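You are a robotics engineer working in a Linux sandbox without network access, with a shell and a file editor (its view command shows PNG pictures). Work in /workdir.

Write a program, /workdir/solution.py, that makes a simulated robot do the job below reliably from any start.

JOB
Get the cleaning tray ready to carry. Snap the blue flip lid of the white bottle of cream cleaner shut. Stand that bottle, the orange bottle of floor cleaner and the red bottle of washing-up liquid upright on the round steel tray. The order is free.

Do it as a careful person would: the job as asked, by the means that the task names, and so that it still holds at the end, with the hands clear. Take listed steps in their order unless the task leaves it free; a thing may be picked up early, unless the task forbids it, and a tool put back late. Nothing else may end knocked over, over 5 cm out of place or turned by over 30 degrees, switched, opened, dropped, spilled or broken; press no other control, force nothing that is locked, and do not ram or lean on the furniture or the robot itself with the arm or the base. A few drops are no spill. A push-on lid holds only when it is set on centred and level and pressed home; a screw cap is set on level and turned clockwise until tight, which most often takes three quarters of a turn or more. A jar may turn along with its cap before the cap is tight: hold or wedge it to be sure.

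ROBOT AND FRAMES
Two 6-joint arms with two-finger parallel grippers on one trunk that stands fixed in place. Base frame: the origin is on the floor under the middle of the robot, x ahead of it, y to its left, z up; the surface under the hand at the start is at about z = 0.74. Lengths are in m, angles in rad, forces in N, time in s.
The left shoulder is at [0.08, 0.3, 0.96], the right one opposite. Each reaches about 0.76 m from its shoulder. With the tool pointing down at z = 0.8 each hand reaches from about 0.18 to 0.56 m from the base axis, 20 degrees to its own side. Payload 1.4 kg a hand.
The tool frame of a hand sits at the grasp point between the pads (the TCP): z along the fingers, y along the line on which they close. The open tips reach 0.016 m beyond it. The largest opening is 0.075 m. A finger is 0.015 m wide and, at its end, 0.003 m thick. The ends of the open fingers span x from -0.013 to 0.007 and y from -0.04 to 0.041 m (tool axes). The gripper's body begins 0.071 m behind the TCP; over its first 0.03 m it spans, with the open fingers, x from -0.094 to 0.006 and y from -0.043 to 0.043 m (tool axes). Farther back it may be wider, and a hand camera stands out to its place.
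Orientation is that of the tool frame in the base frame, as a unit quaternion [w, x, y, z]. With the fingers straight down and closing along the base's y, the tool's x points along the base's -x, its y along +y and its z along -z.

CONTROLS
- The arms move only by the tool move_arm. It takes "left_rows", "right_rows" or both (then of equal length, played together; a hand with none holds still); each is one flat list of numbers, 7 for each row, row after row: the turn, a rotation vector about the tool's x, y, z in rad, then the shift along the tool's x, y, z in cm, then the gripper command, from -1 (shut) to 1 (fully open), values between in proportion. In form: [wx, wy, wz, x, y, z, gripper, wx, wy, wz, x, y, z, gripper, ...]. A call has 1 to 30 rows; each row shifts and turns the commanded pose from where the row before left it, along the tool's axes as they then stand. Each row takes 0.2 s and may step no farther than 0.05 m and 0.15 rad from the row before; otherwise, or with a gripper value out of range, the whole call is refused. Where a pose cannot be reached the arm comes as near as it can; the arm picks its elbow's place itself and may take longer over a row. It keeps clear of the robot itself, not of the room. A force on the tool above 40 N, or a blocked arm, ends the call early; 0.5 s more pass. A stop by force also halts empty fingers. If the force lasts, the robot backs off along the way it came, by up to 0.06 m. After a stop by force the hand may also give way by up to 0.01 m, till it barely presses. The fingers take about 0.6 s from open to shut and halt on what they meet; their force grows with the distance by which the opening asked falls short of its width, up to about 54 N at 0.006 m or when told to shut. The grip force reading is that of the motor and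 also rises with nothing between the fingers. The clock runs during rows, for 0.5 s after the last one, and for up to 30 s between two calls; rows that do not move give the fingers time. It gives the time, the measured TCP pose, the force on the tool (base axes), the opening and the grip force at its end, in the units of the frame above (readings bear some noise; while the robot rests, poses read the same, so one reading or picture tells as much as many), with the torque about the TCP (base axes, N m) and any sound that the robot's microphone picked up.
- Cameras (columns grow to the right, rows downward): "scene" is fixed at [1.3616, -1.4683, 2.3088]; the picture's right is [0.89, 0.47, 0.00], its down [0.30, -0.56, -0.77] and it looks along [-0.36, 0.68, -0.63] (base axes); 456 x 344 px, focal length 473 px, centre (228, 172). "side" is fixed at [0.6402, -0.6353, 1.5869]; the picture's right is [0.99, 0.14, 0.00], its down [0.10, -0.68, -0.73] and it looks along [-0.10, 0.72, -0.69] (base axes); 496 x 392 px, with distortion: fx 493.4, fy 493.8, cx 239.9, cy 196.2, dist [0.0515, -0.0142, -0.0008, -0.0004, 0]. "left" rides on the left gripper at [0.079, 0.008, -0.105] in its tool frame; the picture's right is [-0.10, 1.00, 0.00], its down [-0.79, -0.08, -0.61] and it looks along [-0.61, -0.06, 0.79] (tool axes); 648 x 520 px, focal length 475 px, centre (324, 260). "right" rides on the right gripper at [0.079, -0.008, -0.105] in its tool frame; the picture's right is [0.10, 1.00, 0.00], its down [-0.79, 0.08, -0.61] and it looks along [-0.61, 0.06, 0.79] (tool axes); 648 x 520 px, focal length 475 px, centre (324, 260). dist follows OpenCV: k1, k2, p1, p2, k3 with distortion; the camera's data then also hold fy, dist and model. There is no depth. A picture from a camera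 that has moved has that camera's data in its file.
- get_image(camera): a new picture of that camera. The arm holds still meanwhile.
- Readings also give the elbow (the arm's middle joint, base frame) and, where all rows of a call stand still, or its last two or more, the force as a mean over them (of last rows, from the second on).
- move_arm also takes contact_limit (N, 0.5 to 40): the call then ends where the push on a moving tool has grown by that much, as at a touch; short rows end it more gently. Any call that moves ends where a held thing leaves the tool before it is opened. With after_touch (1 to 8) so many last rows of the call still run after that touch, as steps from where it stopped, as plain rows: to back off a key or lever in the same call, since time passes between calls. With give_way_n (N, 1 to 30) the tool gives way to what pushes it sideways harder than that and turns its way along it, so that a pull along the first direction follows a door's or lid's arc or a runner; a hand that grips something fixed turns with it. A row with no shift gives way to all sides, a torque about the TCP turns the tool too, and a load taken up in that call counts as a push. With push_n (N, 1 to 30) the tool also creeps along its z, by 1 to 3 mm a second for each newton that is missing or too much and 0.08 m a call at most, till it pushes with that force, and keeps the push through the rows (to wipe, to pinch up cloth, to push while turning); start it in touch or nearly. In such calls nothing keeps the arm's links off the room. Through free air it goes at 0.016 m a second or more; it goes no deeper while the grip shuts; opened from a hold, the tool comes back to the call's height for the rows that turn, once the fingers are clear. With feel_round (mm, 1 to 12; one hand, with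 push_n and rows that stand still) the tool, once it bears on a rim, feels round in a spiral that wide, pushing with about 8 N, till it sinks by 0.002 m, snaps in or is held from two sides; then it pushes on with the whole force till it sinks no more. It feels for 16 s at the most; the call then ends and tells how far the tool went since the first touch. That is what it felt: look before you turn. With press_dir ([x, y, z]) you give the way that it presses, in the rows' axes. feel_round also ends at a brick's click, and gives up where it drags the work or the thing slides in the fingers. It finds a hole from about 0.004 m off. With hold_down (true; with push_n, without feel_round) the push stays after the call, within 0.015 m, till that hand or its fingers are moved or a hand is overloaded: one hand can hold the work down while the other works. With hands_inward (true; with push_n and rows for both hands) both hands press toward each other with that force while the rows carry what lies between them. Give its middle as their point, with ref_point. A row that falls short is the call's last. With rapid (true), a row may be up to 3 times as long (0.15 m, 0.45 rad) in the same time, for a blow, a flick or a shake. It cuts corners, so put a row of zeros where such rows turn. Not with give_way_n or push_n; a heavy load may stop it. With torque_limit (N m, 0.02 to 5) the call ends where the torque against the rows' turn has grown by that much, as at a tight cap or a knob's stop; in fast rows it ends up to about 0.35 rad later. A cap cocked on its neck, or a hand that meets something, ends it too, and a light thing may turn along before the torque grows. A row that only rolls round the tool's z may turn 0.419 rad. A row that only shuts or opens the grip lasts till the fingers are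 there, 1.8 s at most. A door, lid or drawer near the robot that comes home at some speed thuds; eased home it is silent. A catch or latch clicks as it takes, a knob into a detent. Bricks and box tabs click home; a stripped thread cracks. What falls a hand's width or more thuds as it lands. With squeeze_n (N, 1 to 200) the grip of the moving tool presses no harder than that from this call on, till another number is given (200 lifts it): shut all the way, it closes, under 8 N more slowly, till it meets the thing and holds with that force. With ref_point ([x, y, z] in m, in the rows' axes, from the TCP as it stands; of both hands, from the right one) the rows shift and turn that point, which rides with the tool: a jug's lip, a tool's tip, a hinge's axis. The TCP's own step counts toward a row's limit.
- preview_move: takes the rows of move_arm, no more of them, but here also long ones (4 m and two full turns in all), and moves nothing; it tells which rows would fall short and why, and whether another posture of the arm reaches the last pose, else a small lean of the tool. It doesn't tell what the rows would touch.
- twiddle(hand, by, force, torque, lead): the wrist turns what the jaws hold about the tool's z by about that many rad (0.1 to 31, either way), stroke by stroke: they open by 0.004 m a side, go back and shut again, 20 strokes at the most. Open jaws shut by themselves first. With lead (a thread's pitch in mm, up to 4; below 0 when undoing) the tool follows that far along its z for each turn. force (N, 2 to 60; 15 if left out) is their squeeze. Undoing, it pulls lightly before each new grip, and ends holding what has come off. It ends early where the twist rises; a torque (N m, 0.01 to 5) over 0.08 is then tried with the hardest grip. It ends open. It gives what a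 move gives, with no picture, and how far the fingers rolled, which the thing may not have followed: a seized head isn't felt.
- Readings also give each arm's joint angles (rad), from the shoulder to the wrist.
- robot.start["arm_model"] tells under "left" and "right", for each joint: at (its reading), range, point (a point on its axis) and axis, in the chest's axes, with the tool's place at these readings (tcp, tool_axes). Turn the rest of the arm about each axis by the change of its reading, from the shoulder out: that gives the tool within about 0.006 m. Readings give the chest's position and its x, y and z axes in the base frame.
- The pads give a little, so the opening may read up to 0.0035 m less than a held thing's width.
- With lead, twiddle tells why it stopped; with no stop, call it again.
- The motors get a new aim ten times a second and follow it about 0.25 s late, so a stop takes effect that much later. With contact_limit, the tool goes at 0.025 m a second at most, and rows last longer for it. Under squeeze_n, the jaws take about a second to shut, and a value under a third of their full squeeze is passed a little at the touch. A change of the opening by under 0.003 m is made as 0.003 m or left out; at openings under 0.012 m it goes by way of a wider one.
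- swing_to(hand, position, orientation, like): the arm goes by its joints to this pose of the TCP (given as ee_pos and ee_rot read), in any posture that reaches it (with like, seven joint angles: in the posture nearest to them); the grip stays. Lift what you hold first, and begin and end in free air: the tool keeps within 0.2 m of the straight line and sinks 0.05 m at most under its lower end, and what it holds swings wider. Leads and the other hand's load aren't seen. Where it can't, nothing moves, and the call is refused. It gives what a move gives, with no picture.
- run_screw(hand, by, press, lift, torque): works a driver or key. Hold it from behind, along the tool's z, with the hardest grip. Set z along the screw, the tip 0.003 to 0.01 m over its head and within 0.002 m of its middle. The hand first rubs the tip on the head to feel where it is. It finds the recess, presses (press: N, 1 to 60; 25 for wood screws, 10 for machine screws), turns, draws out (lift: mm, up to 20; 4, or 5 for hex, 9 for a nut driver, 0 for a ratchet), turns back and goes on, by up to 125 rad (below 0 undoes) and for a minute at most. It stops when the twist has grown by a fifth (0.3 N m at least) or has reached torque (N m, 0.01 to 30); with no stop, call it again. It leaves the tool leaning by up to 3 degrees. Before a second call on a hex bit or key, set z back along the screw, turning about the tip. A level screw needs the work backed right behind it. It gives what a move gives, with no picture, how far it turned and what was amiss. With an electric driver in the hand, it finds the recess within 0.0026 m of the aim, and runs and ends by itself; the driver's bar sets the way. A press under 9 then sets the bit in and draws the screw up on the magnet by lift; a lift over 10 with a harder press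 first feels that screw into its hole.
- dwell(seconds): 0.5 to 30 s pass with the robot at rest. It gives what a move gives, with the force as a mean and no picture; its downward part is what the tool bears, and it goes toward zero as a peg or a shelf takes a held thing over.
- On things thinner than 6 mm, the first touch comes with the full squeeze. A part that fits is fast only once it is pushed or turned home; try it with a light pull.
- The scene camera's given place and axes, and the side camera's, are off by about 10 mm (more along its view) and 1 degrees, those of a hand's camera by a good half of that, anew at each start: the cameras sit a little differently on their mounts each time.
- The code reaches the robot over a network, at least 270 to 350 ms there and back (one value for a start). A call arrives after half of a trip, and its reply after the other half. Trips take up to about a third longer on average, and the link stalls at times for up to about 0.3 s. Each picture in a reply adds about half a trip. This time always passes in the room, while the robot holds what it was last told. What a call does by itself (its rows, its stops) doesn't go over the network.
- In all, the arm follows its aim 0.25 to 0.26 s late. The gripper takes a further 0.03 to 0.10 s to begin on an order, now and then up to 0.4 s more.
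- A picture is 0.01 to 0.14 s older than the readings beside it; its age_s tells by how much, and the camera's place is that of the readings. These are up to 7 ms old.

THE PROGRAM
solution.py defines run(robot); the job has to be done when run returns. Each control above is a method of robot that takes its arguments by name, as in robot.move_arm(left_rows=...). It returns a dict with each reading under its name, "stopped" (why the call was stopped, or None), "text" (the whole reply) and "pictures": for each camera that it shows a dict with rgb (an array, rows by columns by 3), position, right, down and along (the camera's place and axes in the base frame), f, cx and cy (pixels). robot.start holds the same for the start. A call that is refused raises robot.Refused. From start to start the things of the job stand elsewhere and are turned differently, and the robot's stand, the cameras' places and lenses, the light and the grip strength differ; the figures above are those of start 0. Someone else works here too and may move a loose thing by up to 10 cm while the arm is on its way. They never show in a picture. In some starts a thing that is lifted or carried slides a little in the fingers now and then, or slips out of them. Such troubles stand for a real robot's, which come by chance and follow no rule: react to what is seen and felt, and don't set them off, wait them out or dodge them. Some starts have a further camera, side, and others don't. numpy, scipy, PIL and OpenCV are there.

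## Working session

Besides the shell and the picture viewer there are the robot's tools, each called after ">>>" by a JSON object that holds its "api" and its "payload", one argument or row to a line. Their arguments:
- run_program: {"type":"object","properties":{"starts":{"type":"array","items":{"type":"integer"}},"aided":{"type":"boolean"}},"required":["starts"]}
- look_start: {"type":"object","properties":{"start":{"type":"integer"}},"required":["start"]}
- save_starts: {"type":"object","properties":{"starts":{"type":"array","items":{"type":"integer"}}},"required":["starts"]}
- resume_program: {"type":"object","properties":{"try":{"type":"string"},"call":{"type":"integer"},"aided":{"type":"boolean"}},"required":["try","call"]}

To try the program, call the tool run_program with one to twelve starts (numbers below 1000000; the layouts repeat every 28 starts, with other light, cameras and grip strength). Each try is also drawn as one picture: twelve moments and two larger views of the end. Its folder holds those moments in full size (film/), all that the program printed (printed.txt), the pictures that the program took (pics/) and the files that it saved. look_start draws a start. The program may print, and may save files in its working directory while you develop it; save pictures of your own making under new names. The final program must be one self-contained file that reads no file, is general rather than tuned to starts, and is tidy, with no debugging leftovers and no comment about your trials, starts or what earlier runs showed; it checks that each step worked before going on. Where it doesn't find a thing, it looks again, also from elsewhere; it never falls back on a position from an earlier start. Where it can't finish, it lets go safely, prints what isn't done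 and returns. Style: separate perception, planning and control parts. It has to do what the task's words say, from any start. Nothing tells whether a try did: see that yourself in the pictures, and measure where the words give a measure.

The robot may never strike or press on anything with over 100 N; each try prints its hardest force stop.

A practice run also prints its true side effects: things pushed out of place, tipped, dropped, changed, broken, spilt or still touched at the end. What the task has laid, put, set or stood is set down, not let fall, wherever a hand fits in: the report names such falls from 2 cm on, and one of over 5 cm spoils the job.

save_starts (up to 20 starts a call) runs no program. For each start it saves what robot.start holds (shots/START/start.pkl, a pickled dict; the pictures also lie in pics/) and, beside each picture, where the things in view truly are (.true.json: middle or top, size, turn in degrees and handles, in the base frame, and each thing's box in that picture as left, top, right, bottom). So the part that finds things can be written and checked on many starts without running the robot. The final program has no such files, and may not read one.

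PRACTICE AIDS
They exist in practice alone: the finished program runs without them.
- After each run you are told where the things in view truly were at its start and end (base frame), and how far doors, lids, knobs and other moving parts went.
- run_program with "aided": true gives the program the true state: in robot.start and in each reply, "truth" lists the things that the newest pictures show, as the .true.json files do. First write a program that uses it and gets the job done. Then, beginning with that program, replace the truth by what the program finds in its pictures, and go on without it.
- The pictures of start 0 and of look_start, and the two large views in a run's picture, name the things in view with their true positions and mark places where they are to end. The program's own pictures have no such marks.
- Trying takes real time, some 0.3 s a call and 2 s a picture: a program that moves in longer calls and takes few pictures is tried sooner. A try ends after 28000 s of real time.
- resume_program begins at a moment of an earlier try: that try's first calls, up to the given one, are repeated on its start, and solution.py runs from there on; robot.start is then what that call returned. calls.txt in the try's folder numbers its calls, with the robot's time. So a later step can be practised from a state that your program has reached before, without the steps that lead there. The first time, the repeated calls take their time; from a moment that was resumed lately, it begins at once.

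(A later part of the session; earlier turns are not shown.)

View /workdir/v/a.png

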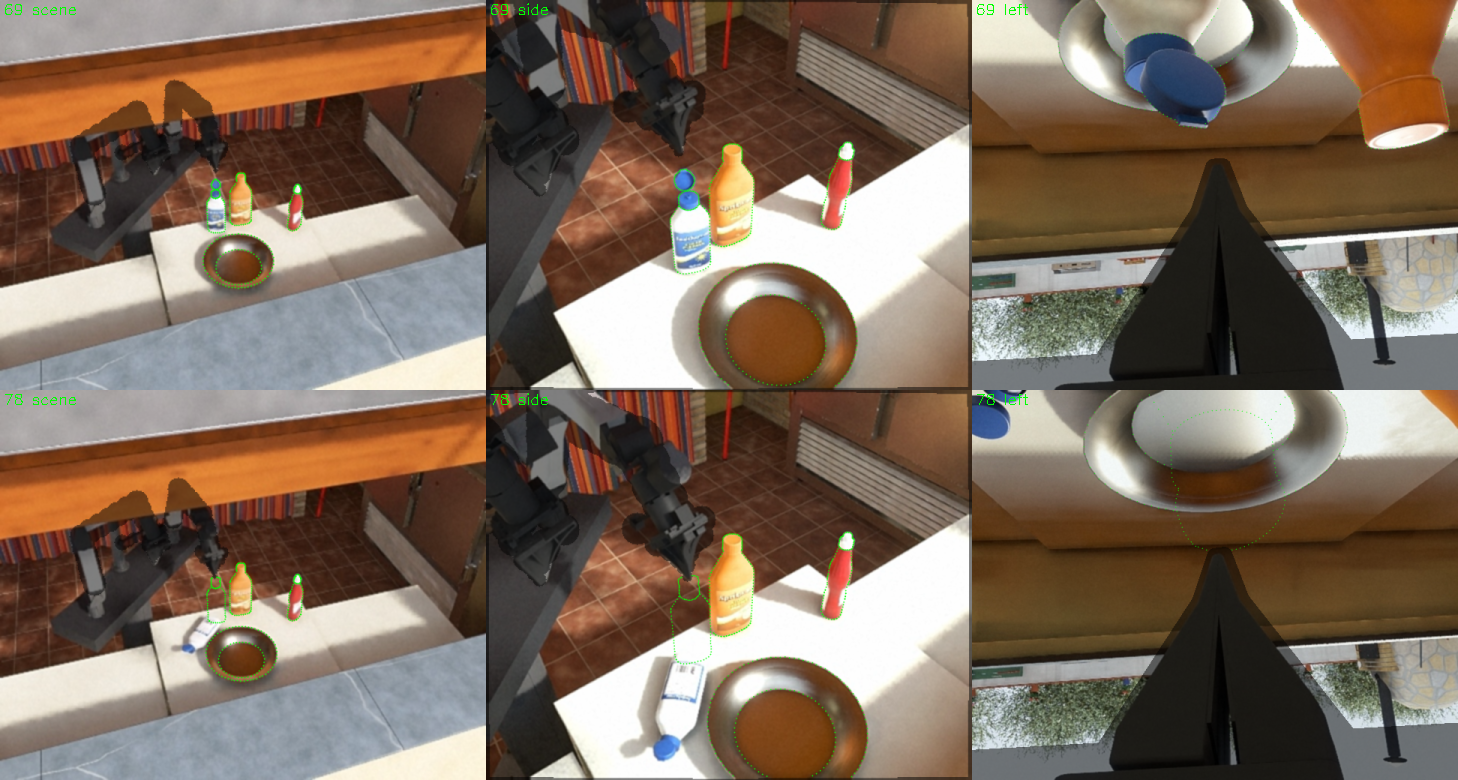

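```bash
cd /workdir && cat dev/p3.py; cut -c1-200 runs/006_start0/printed.txt | head -40; sed -n 68,79p runs/022_start0/calls.txt
```

```text
def run(robot):
  try: run2(robot)
  finally: dump()
def run2(robot):
    L=Arm(robot,'left');A=Arm(robot,'right')
    for X in (L,A):
        X.go(X.cp+[0,0,.08],tag='up');X.go(X.cp+[0,0,.12],tool_axes(0,1.0),tag='up')
    L.swing((.33,.25,1.03),tool_axes(-.9,.95));snap(robot,'left')
    w=truth(robot.start,W_);l=truth(robot.start,LID)
    c=np.array(w['centre']);pv=np.array(l['pivot']);back=pv-c;back[2]=0;back/=np.linalg.norm(back);c[2]=pv[2]
    R=tool_axes(.65,.8);tip=R[:,2]*.016
    A.setgrip(-1)
    A.swing(c+back*.0+[0,0,.085]-tip,R)
    A.go(c+back*.055+[0,0,.07]-tip)
    p=c+back*.055+[0,0,.028]-tip;A.go(p)
    A.go(c-back*.005+[0,0,.03]-tip,step=.005)
    A.go(c-back*.010+[0,0,.014]-tip,R,step=.005);snap(robot,'left');snap(robot,'right')
    A.at=np.array([0,0,.016])
    for f in range(2,26,2):
        r=A.go(force=(-UP+back*.04)*f,tag=f'push {f}',n=3)
        if 'click' in r['text']:break
    tell(robot,[W_,LID],'left');snap(robot,'right')
    A.go(force=[0,0,0],tag='relax')
    A.go(A.cp+[0,0,.05]);tell(robot,[W_,LID],'left')
    A.setgrip(1);A.at=np.zeros(3)
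    g=c+[0,0,-.006];R=tool_axes(.65,.2)
    A.swing(g-R[:,2]*.09+[0,0,.04],R);snap(robot,'right');snap(robot,'left')
    A.go(g-R[:,2]*.06);A.settle();snap(robot,'right')
    A.go(g,step=.01);snap(robot,'right');tell(robot,[W_,LID],'left')
    A.setgrip(-1);snap(robot,'right');tell(robot,[W_,LID],'left')
    for f in (2,4,6):
        A.go(g+[0,0,.01],force=UP*f,step=.01,tag=f'lift {f}');tell(robot,[W_,LID],'left')
    A.go(g+[0,0,.07],step=.01,tag=f'lift');tell(robot,[W_,LID],'left');A.settle();tell(robot,[W_,LID],'left');snap(robot,'right')
    print('trim torque',A.trim*STIFFNESS,'per N',torques(A.hand,A.q,UP))
    t=np.array(truth(robot.start,T_)['centre'])
    A.go([t[0],t[1],A.cp[2]],tool_axes(.25,.2),step=.02,tag='over');A.settle();tell(robot,[W_,LID],'left');snap(robot,'side');snap(robot,'right')
    for i in range(4):
        A.go(A.cp-[0,0,.02],step=.005,tag='lower');tell(robot,[W_,LID],'left')
    A.go(A.cp+[0,0,.012],force=[0,0,0],trim=np.zeros(6),tag='unload',n=6);tell(robot,[W_,LID],'left')
    A.setgrip(1);tell(robot,[W_,LID],'left')
    A.go(A.cp-A.cR[:,2]*.08+[0,0,.03]);tell(robot,[W_,LID,T_],'side')
up l [0.393 0.299 0.965] dp [-1.3 -0.  -6.3] dq [ 0.   0.6  0.8 -0.5  0.   0. ] F [-4.4 -0.4 -3.8] 0.075 
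up l [0.394 0.299 1.088] dp [ 0.3 -0.7 -2.9] dq [-0.   0.3  0.4 -0.2 -0.2  0. ] F [ 2.  -1.6  2.5] 0.075 
up r [ 0.397 -0.3    0.958] dp [-0.6  0.  -6. ] dq [ 0.   0.8  0.3 -0.2 -0.  -0. ] F [-3.  -0.1 -2.6] 0.075 
up r [ 0.397 -0.299  1.083] dp [-0.7  0.9 -1.1] dq [ 0.1  0.4 -0.5  0.7  0.  -0.1] F [-1.1  0.6 -1.2] 0.075 
 l [0.33  0.252 1.029] dp [ 0.4  1.7 -1.4] dq [ 0.3  0.3 -0.   0.   0.2 -0.2] F [3.5 0.2 2.2] 0.075 
grip r [ 0.397 -0.298  1.083] dp [-0.6  1.5 -1. ] dq [ 0.2  0.3 -0.1  0.4  0.1 -0.1] F [-0.3 -0.9  0.5] 0.0 
 r [0.462 0.008 1.044] dp [-5.2 -2.8  0.2] dq [ 0.  -1.   1.   0.4  0.1  0.4] F [-6.  -4.1 -3.5] 0.0 
 r [0.438 0.056 1.029] dp [-4.3 -4.3  0.7] dq [-0.2 -1.1  1.3  0.3  0.5 -0.2] F [-4.3 -5.7 -3.9] 0.0 
 r [0.441 0.059 0.989] dp [-1.2 -1.8  2.1] dq [-0.2 -0.5  0.2  0.3  0.5 -0.2] F [-1.6 -1.9  1.2] 0.0 
 r [0.468 0.009 0.984] dp [-1.4  2.2 -4.6] dq [ 0.4  0.6 -0.1  0.2 -0.3  0.5] F [2.2 2.5 0. ] 0.0 
 r [0.47  0.007 0.975] dp [-1.2  4.5  2.2] dq [ 0.5  0.1 -0.5  0.2 -0.2  0.5] F [3.5 4.9 2.5] 0.0 
push 2 r [0.47  0.006 0.974] dp [-1.2  4.1  1.4] dq [ 0.4  0.1 -0.2 -0.2  0.   0.4] F [2.4 2.4 4.8] 0.0 
push 4 r [0.47  0.006 0.973] dp [-1.5  3.9  0.8] dq [ 0.4  0.1 -0.2 -0.1  0.1  0.2] F [1.6 2.6 4.6] 0.0 
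push 6 r [0.469 0.007 0.972] dp [-2.2  4.4 -0.5] dq [ 0.5  0.1  0.1 -0.4  0.   0.2] F [-3.3 -2.   3.9] 0.0 
push 8 r [0.47  0.006 0.971] dp [-2.1  3.4 -1.2] dq [ 0.4  0.1  0.1 -0.2  0.   0.2] F [-0.2  1.1  6.4] 0.0 
push 10 r [0.469 0.006 0.971] dp [-2.7  3.6 -1.9] dq [ 0.5  0.1  0.3 -0.3  0.1  0.2] F [ 1.9  3.2 10.7] 0.0 
   !! ['heard: click']
push 12 r [0.468 0.005 0.968] dp [-3.3  2.7 -4.1] dq [ 0.4  0.1  0.7 -0.4  0.1  0.1] F [ 1.5  1.3 10.5] 0.0 
   T  [[[0.476, 0.018, 0.843], 25.0, 0, [0.74, 0.945]], [[0.476, 0.017, 0.95], 0.1]]
relax r [0.471 0.006 0.973] dp [-1.   3.7  0.2] dq [ 0.4 -0.1  0.6 -1.   0.1  0.2] F [-1.8 -2.1 -2.1] 0.0 
 r [0.468 0.003 1.014] dp [-3.3  0.8 -9. ] dq [ 0.3 -0.   1.7 -0.9  0.2  0. ] F [-3.7 -3.1 -4.1] 0.0 
   T  [[[0.476, 0.018, 0.843], 25.0, 0, [0.74, 0.945]], [[0.476, 0.017, 0.95], -0.0]]
grip r [0.468 0.002 1.016] dp [-3.3 -0.1 -6.9] dq [ 0.2 -0.1  1.3 -0.5  0.2  0. ] F [ 0.   1.1 -0.8] 0.075 
 r [ 0.407 -0.036  0.996] dp [ 0.8 -0.2 -2.6] dq [-0.2  0.4 -0.4  0.8  0.4 -0.1] F [ 2.8  2.6 -0.5] 0.075 
 r [ 0.426 -0.021  0.95 ] dp [-2.8 -3.1 -2.7] dq [-0.2 -0.8  0.5  1.1  0.2 -0.1] F [-4.3 -2.8  0.6] 0.075 
settle r [ 0.43  -0.018  0.952] dp [ 0.3 -0.1 -1.3] dq [-0.1  0.3  0.1 -0.4  0.1  0.1] F [-2.9 -2.1  1.4] 0.075 
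 r [0.475 0.019 0.945] dp [-0.9  1.2  3.8] dq [ 0.1 -0.1  0.5 -1.5  0.   0.1] F [-3.7 -2.5  0.1] 0.075 
   T  [[[0.476, 0.018, 0.843], 25.0, 0, [0.74, 0.945]], [[0.476, 0.017, 0.95], -0.0]]
grip r [0.476 0.019 0.945] dp [-0.5  0.9  4. ] dq [ 0.1 -0.1  0.4 -1.5 -0.1  0.1] F [-3.1 -1.7  0. ] 0.0434 
   T  [[[0.475, 0.019, 0.843], 25.0, 1, [0.74, 0.946]], [[0.474, 0.021, 0.951], -0.0]]
lift 2 r [0.477 0.02  0.947] dp [ 0.6  2.3 -4.4] dq [ 0.1  1.4  0.4 -2.6 -0.2  0.1] F [-0.6 -1.9 -5.8] 0.0434 
   T  [[[0.475, 0.02, 0.843], 25.0, 1, [0.74, 0.946]], [[0.475, 0.022, 0.951], -0.0]]
lift 4 r [0.477 0.021 0.948] dp [ 1.1  2.7 -3.2] dq [ 0.2  1.2  0.2 -2.3 -0.2  0.2] F [ 0.2 -0.7 -9.1] 0.0434 
   T  [[[0.475, 0.02, 0.843], 25.0, 1, [0.74, 0.947]], [[0.475, 0.022, 0.951], -0.0]]
lift 6 r [0.478 0.021 0.949] dp [ 1.5  2.7 -2.3] dq [ 0.2  1.2  0.1 -2.2 -0.3  0.2] F [ 1.5  0.2 -8.9] 0.0434 
   T  [[[0.475, 0.02, 0.843], 25.0, 1, [0.74, 0.947]], [[0.475, 0.022, 0.951], -0.0]]
lift r [0.476 0.019 0.996] dp [  0.    1.2 -15.2] dq [ 0.1  1.7  0.6 -1.  -0.2  0.2] F [ -0.9  -1.  -11.9] 0.0434 
   T  [[[0.47, 0.016, 0.89], 25.0, 3, [0.785, 0.995]], [[0.473, 0.021, 0.997], -0.0]]
settle r [0.476 0.018 1.006] dp [-0.5 -0.4 -4.5] dq [-0.2  0.3  0.2  0.1  0.3  0.1] F [-1.7 -0.5 -8.8] 0.0434 
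settle r [0.475 0.018 1.008] dp [-1.3 -0.  -2.6] dq [-0.   0.1  0.1  0.4  0.2  0.1] F [  0.4  -1.1 -10.6] 0.0434 
68 95.1 s get_image
69 95.6 s get_image
70 97.5 s swing_to
71 98.6 s swing_to
72 99.7 s swing_to
73 100.9 s swing_to
74 102.0 s swing_to
75 103.4 s dwell
76 103.7 s get_image
77 104.3 s get_image
78 104.8 s get_image
79 108.9 s swing_to
```

```bash
cd /workdir && ls && wc -l src/* && cat build.sh && cat src/a_geometry.py src/b_shapes.py
```

```text
__pycache__
build.sh
dev
last.sh
mont.py
old
pics
runs
shots
solution.py
src
start0
tab.py
v
  150 src/a_geometry.py
  112 src/b_shapes.py
  320 src/c_vision.py
  226 src/d_belief.py
  371 src/e_plan.py
   98 src/f_control.py
  257 src/g_task.py
 1534 total
#!/bin/bash
cd /workdir; cat src/[a-g]_*.py > solution.py; [ "$1" = final ] || cat dev/tail.py ${1:+dev/$1} >> solution.py; python -m py_compile solution.py && wc -l solution.py
import copy
import itertools
from dataclasses import dataclass, replace

import cv2
import numpy as np
from scipy.linalg import block_diag
from scipy.optimize import least_squares
from scipy.spatial.transform import Rotation

# ======================================================================================
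# Geometry and kinematics
# ======================================================================================

UP = np.array([0.0, 0.0, 1.0])
TABLE = 0.74
HANDS = ("left", "right")
SIDE = {"left": 1, "right": -1}
OTHER = {"left": "right", "right": "left"}
BASE = {hand: np.array([0.06, 0.3 * SIDE[hand], 0.96]) for hand in HANDS}

UPPER_ARM, FOREARM, FOREARM_KINK = 0.264, np.hypot(0.245, 0.06), np.arctan2(0.06, 0.245)
SHOULDER_OFFSET, WRIST_LINK, TCP_ALONG, TCP_ACROSS = 0.02, 0.074, 0.1663, 0.044
JOINT_LOW = np.array([-2.5, -1.535, 0.30, -1.535, -1.53, -1.92])
JOINT_HIGH = np.array([2.5, 2.059, 3.054, 1.535, 1.53, 1.92])
STIFFNESS = np.array([80.0, 80.0, 80.0, 10.0, 10.0, 10.0])   # N m per rad
FULL_GAP, TIP_REACH = 0.075, 0.016


def turn(vector):
    return cv2.Rodrigues(np.asarray(vector, float))[0]


def turn_of(matrix):
    return Rotation.from_matrix(matrix).as_rotvec()


def wrap(angle, period=2 * np.pi):
    return (angle + period / 2) % period - period / 2


def length(vectors):
    return np.sqrt(np.einsum("...i,...i", vectors, vectors))


def dot(a, b):
    return (a * b).sum(-1)


def ramp(value, zero_at, one_at):
    return np.clip((value - zero_at) / (one_at - zero_at), 0, 1)


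def heading(azimuth):
    return np.stack([np.cos(azimuth), np.sin(azimuth), np.zeros_like(azimuth)], -1)


def azimuth_of(vector):
    return np.arctan2(vector[..., 1], vector[..., 0])


def mix(a, b, angle):
    """The unit vector a turned by the angle toward the unit vector b."""
    return a * np.cos(angle)[..., None] + b * np.sin(angle)[..., None]


@dataclass(frozen=True)
class Pose:
    """A frame, or an array of frames. The cream cleaner's also tells how far its lid is open."""
    origin: np.ndarray
    axes: np.ndarray
    lid: float = 0.0

    @classmethod
    def standing(cls, foot, yaw=0.0, lid=0.0):
        x = heading(yaw)
        return cls(np.asarray(foot, float), np.stack([x, np.cross(UP, x), UP + 0 * x], -1), lid)

    @classmethod
    def of_stance(cls, stance):
        """A stance is x, y, z, azimuth and downward pitch of a tool that closes on a level line."""
        z, y = mix(heading(stance[..., 3]), -UP, stance[..., 4]), heading(stance[..., 3] + np.pi / 2)
        return cls(stance[..., :3], np.stack([np.cross(y, z), y, z], -1))

    @property
    def stance(self):
        azimuth = azimuth_of(self.axes[:, 1]) - np.pi / 2
        return np.r_[self.origin, wrap(azimuth), np.arctan2(-self.axes[2, 2], self.axes[:, 2] @ heading(azimuth))]

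    @property
    def yaw(self):
        return azimuth_of(self.axes[..., 0])

    @property
    def tilt(self):
        return np.arccos(np.clip(self.axes[2, 2], -1, 1))

    def place(self, points):
        points = np.asarray(points)
        return (self.origin[..., None, :] if points.ndim > 1 else self.origin) + points @ np.swapaxes(self.axes, -1, -2)

    def inverse(self):
        return Pose(-self.origin @ self.axes, self.axes.T)

    def __matmul__(self, other):
        return Pose(self.place(other.origin), self.axes @ other.axes, other.lid)


def forward(base, q):
    """The tool's pose, and a point on and the direction of each joint's axis."""
    q = np.moveaxis(np.asarray(q, float), -1, 0)
    out, across = heading(q[0]), heading(q[0] + np.pi / 2)
    upper = np.pi / 2 - q[1]
    shoulder = base + SHOULDER_OFFSET * out
    elbow = shoulder + UPPER_ARM * mix(out, UP, upper)
    wrist = elbow + FOREARM * mix(out, UP, upper - q[2] + FOREARM_KINK)
    link = mix(out, UP, upper - q[2] - q[3])
    under = np.cross(across, link)
    hub = wrist + WRIST_LINK * link
    z = mix(link, across, q[4])
    x = mix(under, np.cross(z, under), q[5])
    tool = Pose(hub + TCP_ALONG * z + TCP_ACROSS * x, np.stack([x, np.cross(z, x), z], -1))
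    return (tool, np.stack([base + 0 * out, shoulder, elbow, wrist, hub, hub], -2),
            np.stack([UP + 0 * out, across, across, across, -under, z], -2))


def inverse(base, tool):
    """Joint angles for a tool pose, and how much farther the arm could reach (m, below 0 where it falls short)."""
    x, z = tool.axes[..., 0], tool.axes[..., 2]
    hub = tool.origin - TCP_ALONG * z - TCP_ACROSS * x - base
    azimuth = azimuth_of(hub)
    out, across = heading(azimuth), heading(azimuth + np.pi / 2)
    rise = np.arctan2(z[..., 2], dot(z, out))
    link = mix(out, UP, rise)
    wrist = hub - WRIST_LINK * link
    far, high = dot(wrist, out) - SHOULDER_OFFSET, wrist[..., 2]
    cosine = (far ** 2 + high ** 2 - UPPER_ARM ** 2 - FOREARM ** 2) / (2 * UPPER_ARM * FOREARM)
    bend = np.arccos(np.clip(cosine, -1, np.cos(JOINT_LOW[2] - FOREARM_KINK)))
    upper = np.arctan2(high, far) + np.arctan2(FOREARM * np.sin(bend), UPPER_ARM + FOREARM * np.cos(bend))
    under = np.cross(across, link)
    joints = np.stack([azimuth, np.pi / 2 - upper, FOREARM_KINK + bend, wrap(upper - bend - FOREARM_KINK - rise),
                       np.arcsin(np.clip(dot(z, across), -1, 1)),
                       np.arctan2(dot(x, np.cross(z, under)), dot(x, under))], -1)
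    return joints, UPPER_ARM + FOREARM - np.hypot(far, high)


def lead_for(base, joints, force, at=(0.0, 0.0, 0.0)):
    """How far the soft joints must be commanded ahead to exert the force at a point of the tool."""
    tool, points, directions = forward(base, joints)
    return dot(directions, np.cross(tool.place(at)[..., None, :] - points, force)) / STIFFNESS


# ======================================================================================
# Shapes
# ======================================================================================

AROUND = np.linspace(0, 2 * np.pi, 32, endpoint=False)


def ring(height, half_length, half_width, squareness=2.0):
    """Points of a level superellipse."""
    c, s = np.cos(AROUND), np.sin(AROUND)
    radius = (np.abs(c) ** squareness + np.abs(s) ** squareness) ** (-1 / squareness)
    return np.stack([half_length * radius * c, half_width * radius * s, height + 0 * c], 1)


def loft(sections):
    """Convex pieces between successive rings, given in mm as (height, half length, half width)."""
    rings = [ring(z / 1000, a / 1000, b / 1000, *rest) for z, a, b, *rest in sections]
    return [np.vstack(pair) for pair in zip(rings, rings[1:])]


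def box(xs, ys, zs):
    return np.array(list(itertools.product(xs, ys, zs)), float)


@dataclass(frozen=True)
class Bottle:
    title: str
    paint: str
    body: tuple          # sections from the foot up
    cap_paint: str
    cap: tuple
    weight: float        # N
    grip_height: float   # of the TCP over the foot
    grip_width: float

    @property
    def hallmark(self):
        return self.cap_paint if self.paint == "white" else self.paint


BOTTLES = {
    "white": Bottle("cream cleaner", "white",
                    ((0, 36, 19.5, 2.7), (5, 40, 23, 2.7), (148, 40, 23, 2.7), (157, 36, 20.5, 2.6),
                     (185, 18, 18), (191.5, 17.5, 17.5)),
                    "blue", ((191.5, 19.8, 19.8), (205.3, 19.8, 19.8)),
                    weight=6.3, grip_height=0.203, grip_width=0.041),
    "orange": Bottle("floor cleaner", "orange",
                     ((0, 45, 26.5, 2.7), (5.5, 49.7, 31, 2.7), (158, 49.7, 31, 2.7), (168, 47, 28.5, 2.7),
                      (218.5, 17.6, 17.6), (228.5, 17.6, 17.6)),
                     "orange", ((228.5, 19.9, 19.9), (251.3, 19.4, 19.4)),
                     weight=10.5, grip_height=0.241, grip_width=0.039),
    "red": Bottle("washing-up liquid", "red",
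                  ((0, 34, 20.3, 2.6), (5.5, 38.7, 24.7, 2.6), (49, 38.7, 24.7, 2.6), (77, 34, 21.2, 2.6),
                   (103, 38.7, 24.7, 2.6), (130, 38.7, 24.7, 2.6), (141, 34.4, 22.2, 2.4), (195.4, 11.6, 11.6)),
                  "white", ((195.4, 15.1, 15.1), (210.8, 15.1, 15.1), (210.9, 10.3, 10.3), (225, 8.8, 8.8)),
                  weight=5.4, grip_height=0.206, grip_width=0.030),
}
THINGS = (*BOTTLES, "tray")

LID_PIVOT = np.array([0.0, 0.02, 0.207])   # in the white bottle's frame; the hinge runs along x
LID_TOP = 0.2157
LID_AJAR, LID_NEARLY_SHUT = np.radians(110), np.radians(15)
LID_PIECES = [*loft(((206.5, 19.7, 19.7), (215.7, 19.2, 19.2))),
              box((-0.0065, 0.0065), (-0.023, -0.015), (0.208, 0.21))]

TRAY_RADIUS, TRAY_HEIGHT, FLOOR_RADIUS, FLOOR_HEIGHT = 0.15, 0.044, 0.098, 0.004
TRAY_RINGS = ring(TRAY_HEIGHT, TRAY_RADIUS, TRAY_RADIUS), ring(FLOOR_HEIGHT, FLOOR_RADIUS, FLOOR_RADIUS)

SHELF_CORNER = np.array([0.16, 0.433, 0.857])   # of the trunk that carries the arms

FINGER_SECTIONS = ((16, -5.4, 2.5), (-11, -26, 7.3), (-60, -56, 27.5))   # mm: z, top x, thickness
FINGER_UNDERSIDE = 0.007
PALM = box((-0.094, 0.007), (-0.06, 0.06), (-0.085, -0.058))


def lid_pieces(angle):
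    return [LID_PIVOT + (piece - LID_PIVOT) @ turn([-angle, 0, 0]).T for piece in LID_PIECES]


def finger_pieces(gap):
    """Tip and root of both fingers in the tool frame."""
    pieces = []
    for side in (-1, 1):
        cuts = [box((FINGER_UNDERSIDE, top / 1000), side * (gap / 2 + np.array([0, thick / 1000])), [z / 1000])
                for z, top, thick in FINGER_SECTIONS]
        pieces += [np.vstack(pair) for pair in zip(cuts, cuts[1:])]
    return pieces


def tool_spheres(gap):
    """Spheres (x, y, z, radius in the tool frame) that cover the hand. The fingertips come first."""
    spheres = []
    for x, y, z, radius in ((0.0, 0.0, 0.009, 0.007), (-0.002, 0.0, -0.008, 0.009), (-0.017, 0.001, -0.012, 0.011),
                            (-0.007, 0.006, -0.028, 0.013), (-0.035, 0.005, -0.03, 0.014),
                            (-0.009, 0.012, -0.05, 0.017), (-0.042, 0.012, -0.05, 0.02), (-0.076, 0.012, -0.053, 0.02)):
        spheres += [(x, side * (gap / 2 + y), z, radius) for side in (-1, 1)]
    spheres += [(x, y, -0.075, 0.022) for x in (-0.013, -0.075) for y in (-0.032, 0, 0.032)]
    spheres += [(-TCP_ACROSS, 0, z, 0.038) for z in (-0.1, -0.135, -0.17)]
    spheres += [(0.005, 0, -0.105, 0.016), (0.03, 0, -0.105, 0.018), (0.055, 0, -0.105, 0.018), (0.079, 0, -0.108, 0.028)]
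    return np.array(spheres)


def arm_spheres(base, joints, gap):
    """Centres and radii of spheres that cover a hand and its arm."""
    tool, points, _ = forward(base, joints)
    hand = tool_spheres(gap)
    shoulder, elbow, wrist, hub = (points[..., k, None, :] for k in (1, 2, 3, 4))
    links = [start + np.linspace(0, 1, count + 1)[1:, None] * (end - start)
             for start, end, count in ((shoulder, elbow, 6), (elbow, wrist, 6), (wrist, hub, 2))]
    return np.concatenate([tool.place(hand[:, :3]), *links], -2), np.r_[hand[:, 3], [0.045] * 12, [0.04] * 2]
```

```bash
cd /workdir && cat src/f_control.py src/g_task.py
```

```text
# ======================================================================================
# Control
# ======================================================================================

@dataclass(frozen=True)
class Hold:
    name: str
    grip: Pose   # of the bottle, in the tool frame


class Arm:
    """Moves one arm in short swings, commanded ahead by what load and friction take."""

    FRICTION = np.radians([0.22, 0.48, 0.41, 0.45, 0.27, 0.27])
    WIDEST_SWING = 0.4

    def __init__(self, robot, hand):
        self.robot, self.hand, self.base = robot, hand, BASE[hand]
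        self.error = Pose(np.zeros(3), np.eye(3))   # from the tool as it is read to the tool as it was seen
        self.bias, self.force, self.force_at = np.zeros(6), np.zeros(3), np.zeros(3)
        self.hold = None
        self.read(robot.start)
        self.stance = self.pose.stance

    def read(self, reply):
        angles, mirror = reply[f"{self.hand}_joint angles"], -SIDE[self.hand]
        self.joints = np.array([mirror * angles[0], angles[1], angles[3], angles[4],
                                mirror * (np.pi / 2 - angles[5]), mirror * angles[6]])
        self.gap = reply[f"{self.hand}_finger_gap"]

    @property
    def pose(self):
        return forward(self.base, self.joints)[0] @ self.error

    def seen_at(self, pose):
        self.error = forward(self.base, self.joints)[0].inverse() @ pose

    def _swing(self, command, splits=2):
        tool, q, mirror = forward(self.base, command)[0], command, -SIDE[self.hand]
        like = np.array([mirror * q[0], q[1], 0, q[2], q[3], np.pi / 2 - mirror * q[4], mirror * q[5]])
        try:
            reply = self.robot.swing_to(hand=self.hand, position=tool.origin.tolist(), like=like.tolist(),
                                        orientation=np.roll(Rotation.from_matrix(tool.axes).as_quat(), 1).tolist())
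        except self.robot.Refused as refusal:
            if not splits:
                raise Trouble(f"the {self.hand} arm refused a move: {refusal}") from None
            self._swing((self.joints + command) / 2, splits - 1)
            return self._swing(command, splits - 1)
        self.read(reply)
        if reply["stopped"]:
            raise Trouble(f"the {self.hand} arm stopped: {reply['stopped']}")
        return reply

    def hop(self, stance, free=True):
        """Swings to a stance. In free air, what it misses by goes into the next command."""
        joints = inverse(self.base, Pose.of_stance(stance) @ self.error.inverse())[0].clip(JOINT_LOW, JOINT_HIGH)
        start, count = self.joints, int(np.abs(joints - self.joints).max() / self.WIDEST_SWING) + 1
        for aim in np.linspace(start, joints, count + 1)[1:]:
            lead = lead_for(self.base, aim, self.force, self.force_at)
            friction = (self.FRICTION + 0.05 * np.abs(lead)) * np.tanh((aim - self.joints) / 0.003) * free
            reply = self._swing((aim + lead + friction + self.bias).clip(JOINT_LOW, JOINT_HIGH))
        if free:
            self.bias = (self.bias + 0.5 * (joints - self.joints)).clip(-0.08, 0.08)
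        self.stance, self.miss = stance, length(forward(self.base, joints)[0].origin - forward(self.base, self.joints)[0].origin)
        return reply

    def glide(self, stance, step=0.025):
        """Goes straight to a stance."""
        for between in np.linspace(self.stance, stance, int(length((stance - self.stance)[:3]) / step) + 2)[1:]:
            self.hop(between)

    def settle(self, stance):
        self.glide(stance)
        for _ in range(2):
            if self.miss > 0.002:
                self.hop(stance)

    def bear(self, force, at=(0.0, 0.0, 0.0), step=3.0):
        """Stays in its stance and changes the force that it exerts, bit by bit."""
        self.force_at = np.asarray(at)
        for self.force in np.linspace(self.force, force, int(np.ceil(length(force - self.force) / step)) + 1)[1:]:
            reply = self.hop(self.stance, free=False)
            yield reply

    def load(self, force):
        for _ in self.bear(force, self.force_at):
            pass

    def set_fingers(self, gap):
        command = 2 * min(gap / FULL_GAP, 1.0) - 1
        self.read(self.robot.move_arm(**{f"{self.hand}_rows": [0, 0, 0, 0, 0, 0, command] * 2}))

    def relax(self):
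        """Forgets any load, and takes the place that the hand has come to as its stance."""
        self.bias, self.force, self.force_at = np.zeros(6), np.zeros(3), np.zeros(3)
        self.stance = self.pose.stance


# ======================================================================================
# The job
# ======================================================================================

SURVEY = (("right", -25), ("left", -45), ("left", -10), ("left", 25), ("left", 60), ("right", 10), ("right", 45))
SEARCH_AREA = (0.05, -0.7), (1.0, 0.9)
MOST_STEPS = 16


def raised(stance, height):
    return backed_off(stance, 0, height)


class Job:
    def __init__(self, robot):
        self.robot = robot
        self.arms = {hand: Arm(robot, hand) for hand in HANDS}
        self.fixed = tuple(camera for camera in robot.start["pictures"] if camera not in HANDS)
        self.belief = Belief(self.fixed)
        self.worktop = None
        self.slots, self.relays = {}, dict.fromkeys(BOTTLES, 0)

    @property
    def poses(self):
        return self.belief.poses

    # -- seeing

    def photograph(self, *cameras):
        reply = self.robot.dwell(seconds=0.5)
        for arm in self.arms.values():
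            arm.read(reply)
        states = {hand: ArmState(arm.joints, arm.gap) for hand, arm in self.arms.items()}
        return [View(camera, self.robot.get_image(camera=camera)["pictures"][camera], states) for camera in cameras]

    def look(self, *cameras):
        """Brings the belief and the hands' errors up to date. Gives the things that are not where they were."""
        views = self.photograph(*cameras)
        holder = next((arm for arm in self.arms.values() if arm.hold), None)
        held = holder.hold.name if holder else None
        if holder:
            self.belief.put(held, holder.pose @ holder.hold.grip, IN_HAND)
        before = dict(self.poses)
        self.belief.follow(views, held)
        for view in views:
            if view.camera in HANDS:
                self.arms[view.camera].seen_at(self.belief.tool_pose(view))
        if holder:
            holder.seen_at(self.poses[held] @ holder.hold.grip.inverse())
        return [name for name, pose in self.poses.items() if name != held and
                (length(pose.origin - before[name].origin) > 0.012 or
                 name in BOTTLES and abs(wrap(pose.yaw - before[name].yaw)) > 0.25)]

    def check(self, *cameras):
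        """Looks, and breaks the step off if the table is no longer as planned for."""
        moved = self.look(*cameras)
        if moved:
            raise Trouble(f"not where it was: {', '.join(moved)}")

    def survey(self):
        """Looks over the table from both hands' lookouts and finds everything."""
        views = []
        for hand, degrees in SURVEY:
            self.arms[hand].hop(lookout(hand, np.radians(degrees)))
            views += self.photograph(hand, *(self.fixed if degrees == 60 else ()))
        for hand in HANDS:
            mount = find_mount([view for view in views if view.camera == hand])
            if mount is not None:
                self.belief.mounts[hand] = mount
        self.belief.discover(views, THINGS, *SEARCH_AREA)
        self.worktop = Worktop(self.poses)

    # -- moving about

    def rise(self, arm):
        """Lifts a hand straight up from where it starts, pointing down as steeply as its wrist allows."""
        for height in np.linspace(arm.stance[2], 1.07, 6)[1:]:
            stances = stance_at(np.r_[arm.stance[:2], height], arm.stance[3], np.radians(np.arange(90, 30, -2)))
            joints = inverse(arm.base, Pose.of_stance(stances))[0]
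            arm.hop(stances[np.argmax(np.all((joints > JOINT_LOW + 0.03) & (joints < JOINT_HIGH - 0.03), 1))])

    def way(self, arm, goal):
        return Way(arm.hand, arm.gap, self.poses, self.arms[OTHER[arm.hand]].stance, self.worktop,
                   arm.hold and arm.hold.name).plan(arm.stance, goal)

    def travel(self, arm, goal):
        """Goes among the things, and keeps looking whether they are still where they were."""
        stances = self.way(arm, goal)
        for remaining, stance in zip(range(len(stances))[::-1], stances):
            arm.glide(stance, 0.03) if arm.hold and stance is stances[0] else arm.hop(stance)
            if remaining % 3 == 2:
                self.check(*self.fixed, *HANDS)

    def make_room(self, arm, stances):
        """Turns the other arm out of the way of these stances, and its camera toward them."""
        idle = self.arms[OTHER[arm.hand]]
        idle.hop(plan_lookout(idle.hand, [stances[-1][:3]], [arm.stance, *stances]))

    def withdraw(self, arm):
        goal = plan_lookout(arm.hand, [pose.origin for pose in self.poses.values()], [self.arms[OTHER[arm.hand]].stance])
        for stance in self.way(arm, goal):
            arm.hop(stance)

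    # -- handling bottles

    def take(self, arm, move):
        bottle, planned = BOTTLES[move.name], self.poses[move.name]

        def stance():
            pose = self.poses[move.name]
            return grip_stance(move.name, pose, move.pick[3] + wrap(pose.yaw - planned.yaw), move.pick[4])

        arm.set_fingers(bottle.grip_width + OPEN_TO_TAKE)
        self.travel(arm, backed_off(stance()))
        self.check(*self.fixed, arm.hand)
        arm.hop(backed_off(stance(), 0.03, 0.005))
        for _ in range(3):
            arm.settle(stance())
            self.check(arm.hand)
            if length(arm.pose.origin - stance()[:3]) < 0.003:
                break
        arm.set_fingers(0.0)
        if abs(arm.gap - bottle.grip_width) > 0.006:
            raise Trouble(f"the fingers did not close on the {bottle.title}'s cap")
        pose = self.poses[move.name]
        upright = Pose.standing(stance()[:3] - bottle.grip_height * UP, pose.yaw, pose.lid)
        arm.hold = Hold(move.name, Pose.of_stance(stance()).inverse() @ upright)
        arm.load(bottle.weight * UP)
        arm.glide(raised(arm.stance, LOW_CARRY), 0.012)
        self.check(*self.fixed, *HANDS)

    def put(self, arm, move, tray):
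        """Carries the held bottle to its goal, which keeps its place relative to the tray, and lets go."""
        def stance():
            return move.place + np.r_[(self.poses["tray"].origin - tray.origin)[:2], 0, 0, 0]

        self.travel(arm, stance())
        self.check(*self.fixed, *HANDS)
        for _ in range(3):
            arm.settle(raised(stance(), 0.012))
            self.check(*self.fixed, *HANDS)
            pose = self.poses[move.name]
            if length((pose.origin - stance()[:3])[:2]) < 0.003 and pose.tilt < 0.025:
                break
        self.set_down(arm, stance())

    def set_down(self, arm, stance):
        name = arm.hold.name
        arm.glide(raised(stance, 0.002), 0.006)
        arm.hop(raised(stance, -0.004))
        arm.load(np.zeros(3))
        pose = arm.pose @ arm.hold.grip
        arm.set_fingers(arm.gap + OPEN_TO_LEAVE)
        arm.hold = None
        arm.relax()
        self.belief.put(name, Pose.standing(np.r_[pose.origin[:2], stance[2] - BOTTLES[name].grip_height], pose.yaw, pose.lid), SET_DOWN)
        arm.glide(backed_off(arm.stance, 0.015, 0.045))

    def transfer(self, move):
        arm, tray = self.arms[hand_of(move.side)], self.poses["tray"]
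        self.make_room(arm, [move.pick, move.place])
        self.take(arm, move)
        self.put(arm, move, tray)
        self.withdraw(arm)

    def relay(self, name, next_step):
        self.relays[name] += 1
        move, cost = plan_relay(name, self.poses, self.worktop, next_step)
        if move.taking_worry > 2:
            raise Trouble(f"no hand can take the {BOTTLES[name].title}")
        self.transfer(move)

    def deliver_next(self, waiting):
        self.slots, name, relayed, cost = plan_deliveries(self.poses, waiting, self.relays, self.slots)
        if relayed:
            self.relay(name, lambda poses: delivery(name, poses, self.slots[name]).taking_worry)
        else:
            self.transfer(delivery(name, self.poses, self.slots[name]))

    # -- the lid

    def shut_lid(self):
        hand, azimuth, pitch, cost = plan_press(self.poses)
        if cost > 0.6 + self.relays["white"]:
            return self.relay("white", lambda poses: np.minimum(*(pressing_worry(poses, side, 0.0, 0.75) for side in (-1, 1))))
        arm = self.arms[hand]

        def stance(point):
            return fingertip_stance(self.poses["white"].place(point), azimuth, pitch)

        self.make_room(arm, [stance(LID_STROKE[0])])
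        arm.set_fingers(0.0)
        self.travel(arm, stance(LID_STROKE[0]))
        self.check(*self.fixed, hand)
        arm.settle(stance(LID_STROKE[1]))
        for point in LID_STROKE[2:]:
            arm.hop(stance(point))
        self.belief.put("white", replace(self.poses["white"], lid=min(self.poses["white"].lid, 0.45)), LID_MOVED)
        self.check(*self.fixed, hand)
        arm.settle(stance(LID_PRESS + 0.01 * UP))
        arm.hop(stance(LID_PRESS))
        toward_foot = -self.poses["white"].axes @ LID_PRESS / length(LID_PRESS)
        clicked = any("click" in reply["text"] for reply in arm.bear(HARDEST_PRESS * toward_foot, FINGERTIP, 2.0))
        arm.load(np.zeros(3))
        arm.relax()
        arm.glide(backed_off(arm.stance, 0.01, 0.03))
        self.belief.put("white", replace(self.poses["white"], lid=0.0 if clicked else 0.08), LID_MOVED)
        self.look(*self.fixed, hand)
        self.lid_shut = self.poses["white"].lid < (0.1 if clicked else 0.03)
        self.withdraw(arm)

    # -- the whole

    def waiting(self):
        tray = self.poses["tray"]
        return [name for name in BOTTLES if self.poses[name].tilt > 0.06
                or radial_span(name, self.poses[name], tray)[1] > FLOOR_RADIUS + 0.015]

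    def recover(self):
        """Puts down what is held, and brings both hands back to their lookouts."""
        for arm in self.arms.values():
            if arm.hold and arm.gap > 0.015:
                self.look(*self.fixed, *HANDS)
                self.put(arm, plan_rest(arm.hold.name, arm.hand, arm.stance, self.poses, self.worktop), self.poses["tray"])
            elif arm.hold:
                pose, name = arm.pose @ arm.hold.grip, arm.hold.name
                self.belief.put(name, Pose.standing(np.r_[pose.origin[:2], TABLE], pose.yaw, pose.lid), JUST_FOUND)
                arm.hold = None
            if arm.stance[2] < 1.08:
                arm.relax()
                arm.glide(backed_off(arm.stance, 0.015, 0.03))
                self.look(*self.fixed, *HANDS)
                self.withdraw(arm)

    def do(self):
        self.lid_shut = False
        for arm in self.arms.values():
            self.rise(arm)
        self.survey()
        for _ in range(MOST_STEPS):
            try:
                self.recover()
                self.look(*self.fixed, *HANDS)
                if not self.lid_shut:
                    self.shut_lid()
                elif self.waiting():
                    self.deliver_next(self.waiting())
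                else:
                    return print("Done.")
            except Trouble as trouble:
                print(f"Trouble: {trouble}.")


def run(robot):
    Job(robot).do()
```

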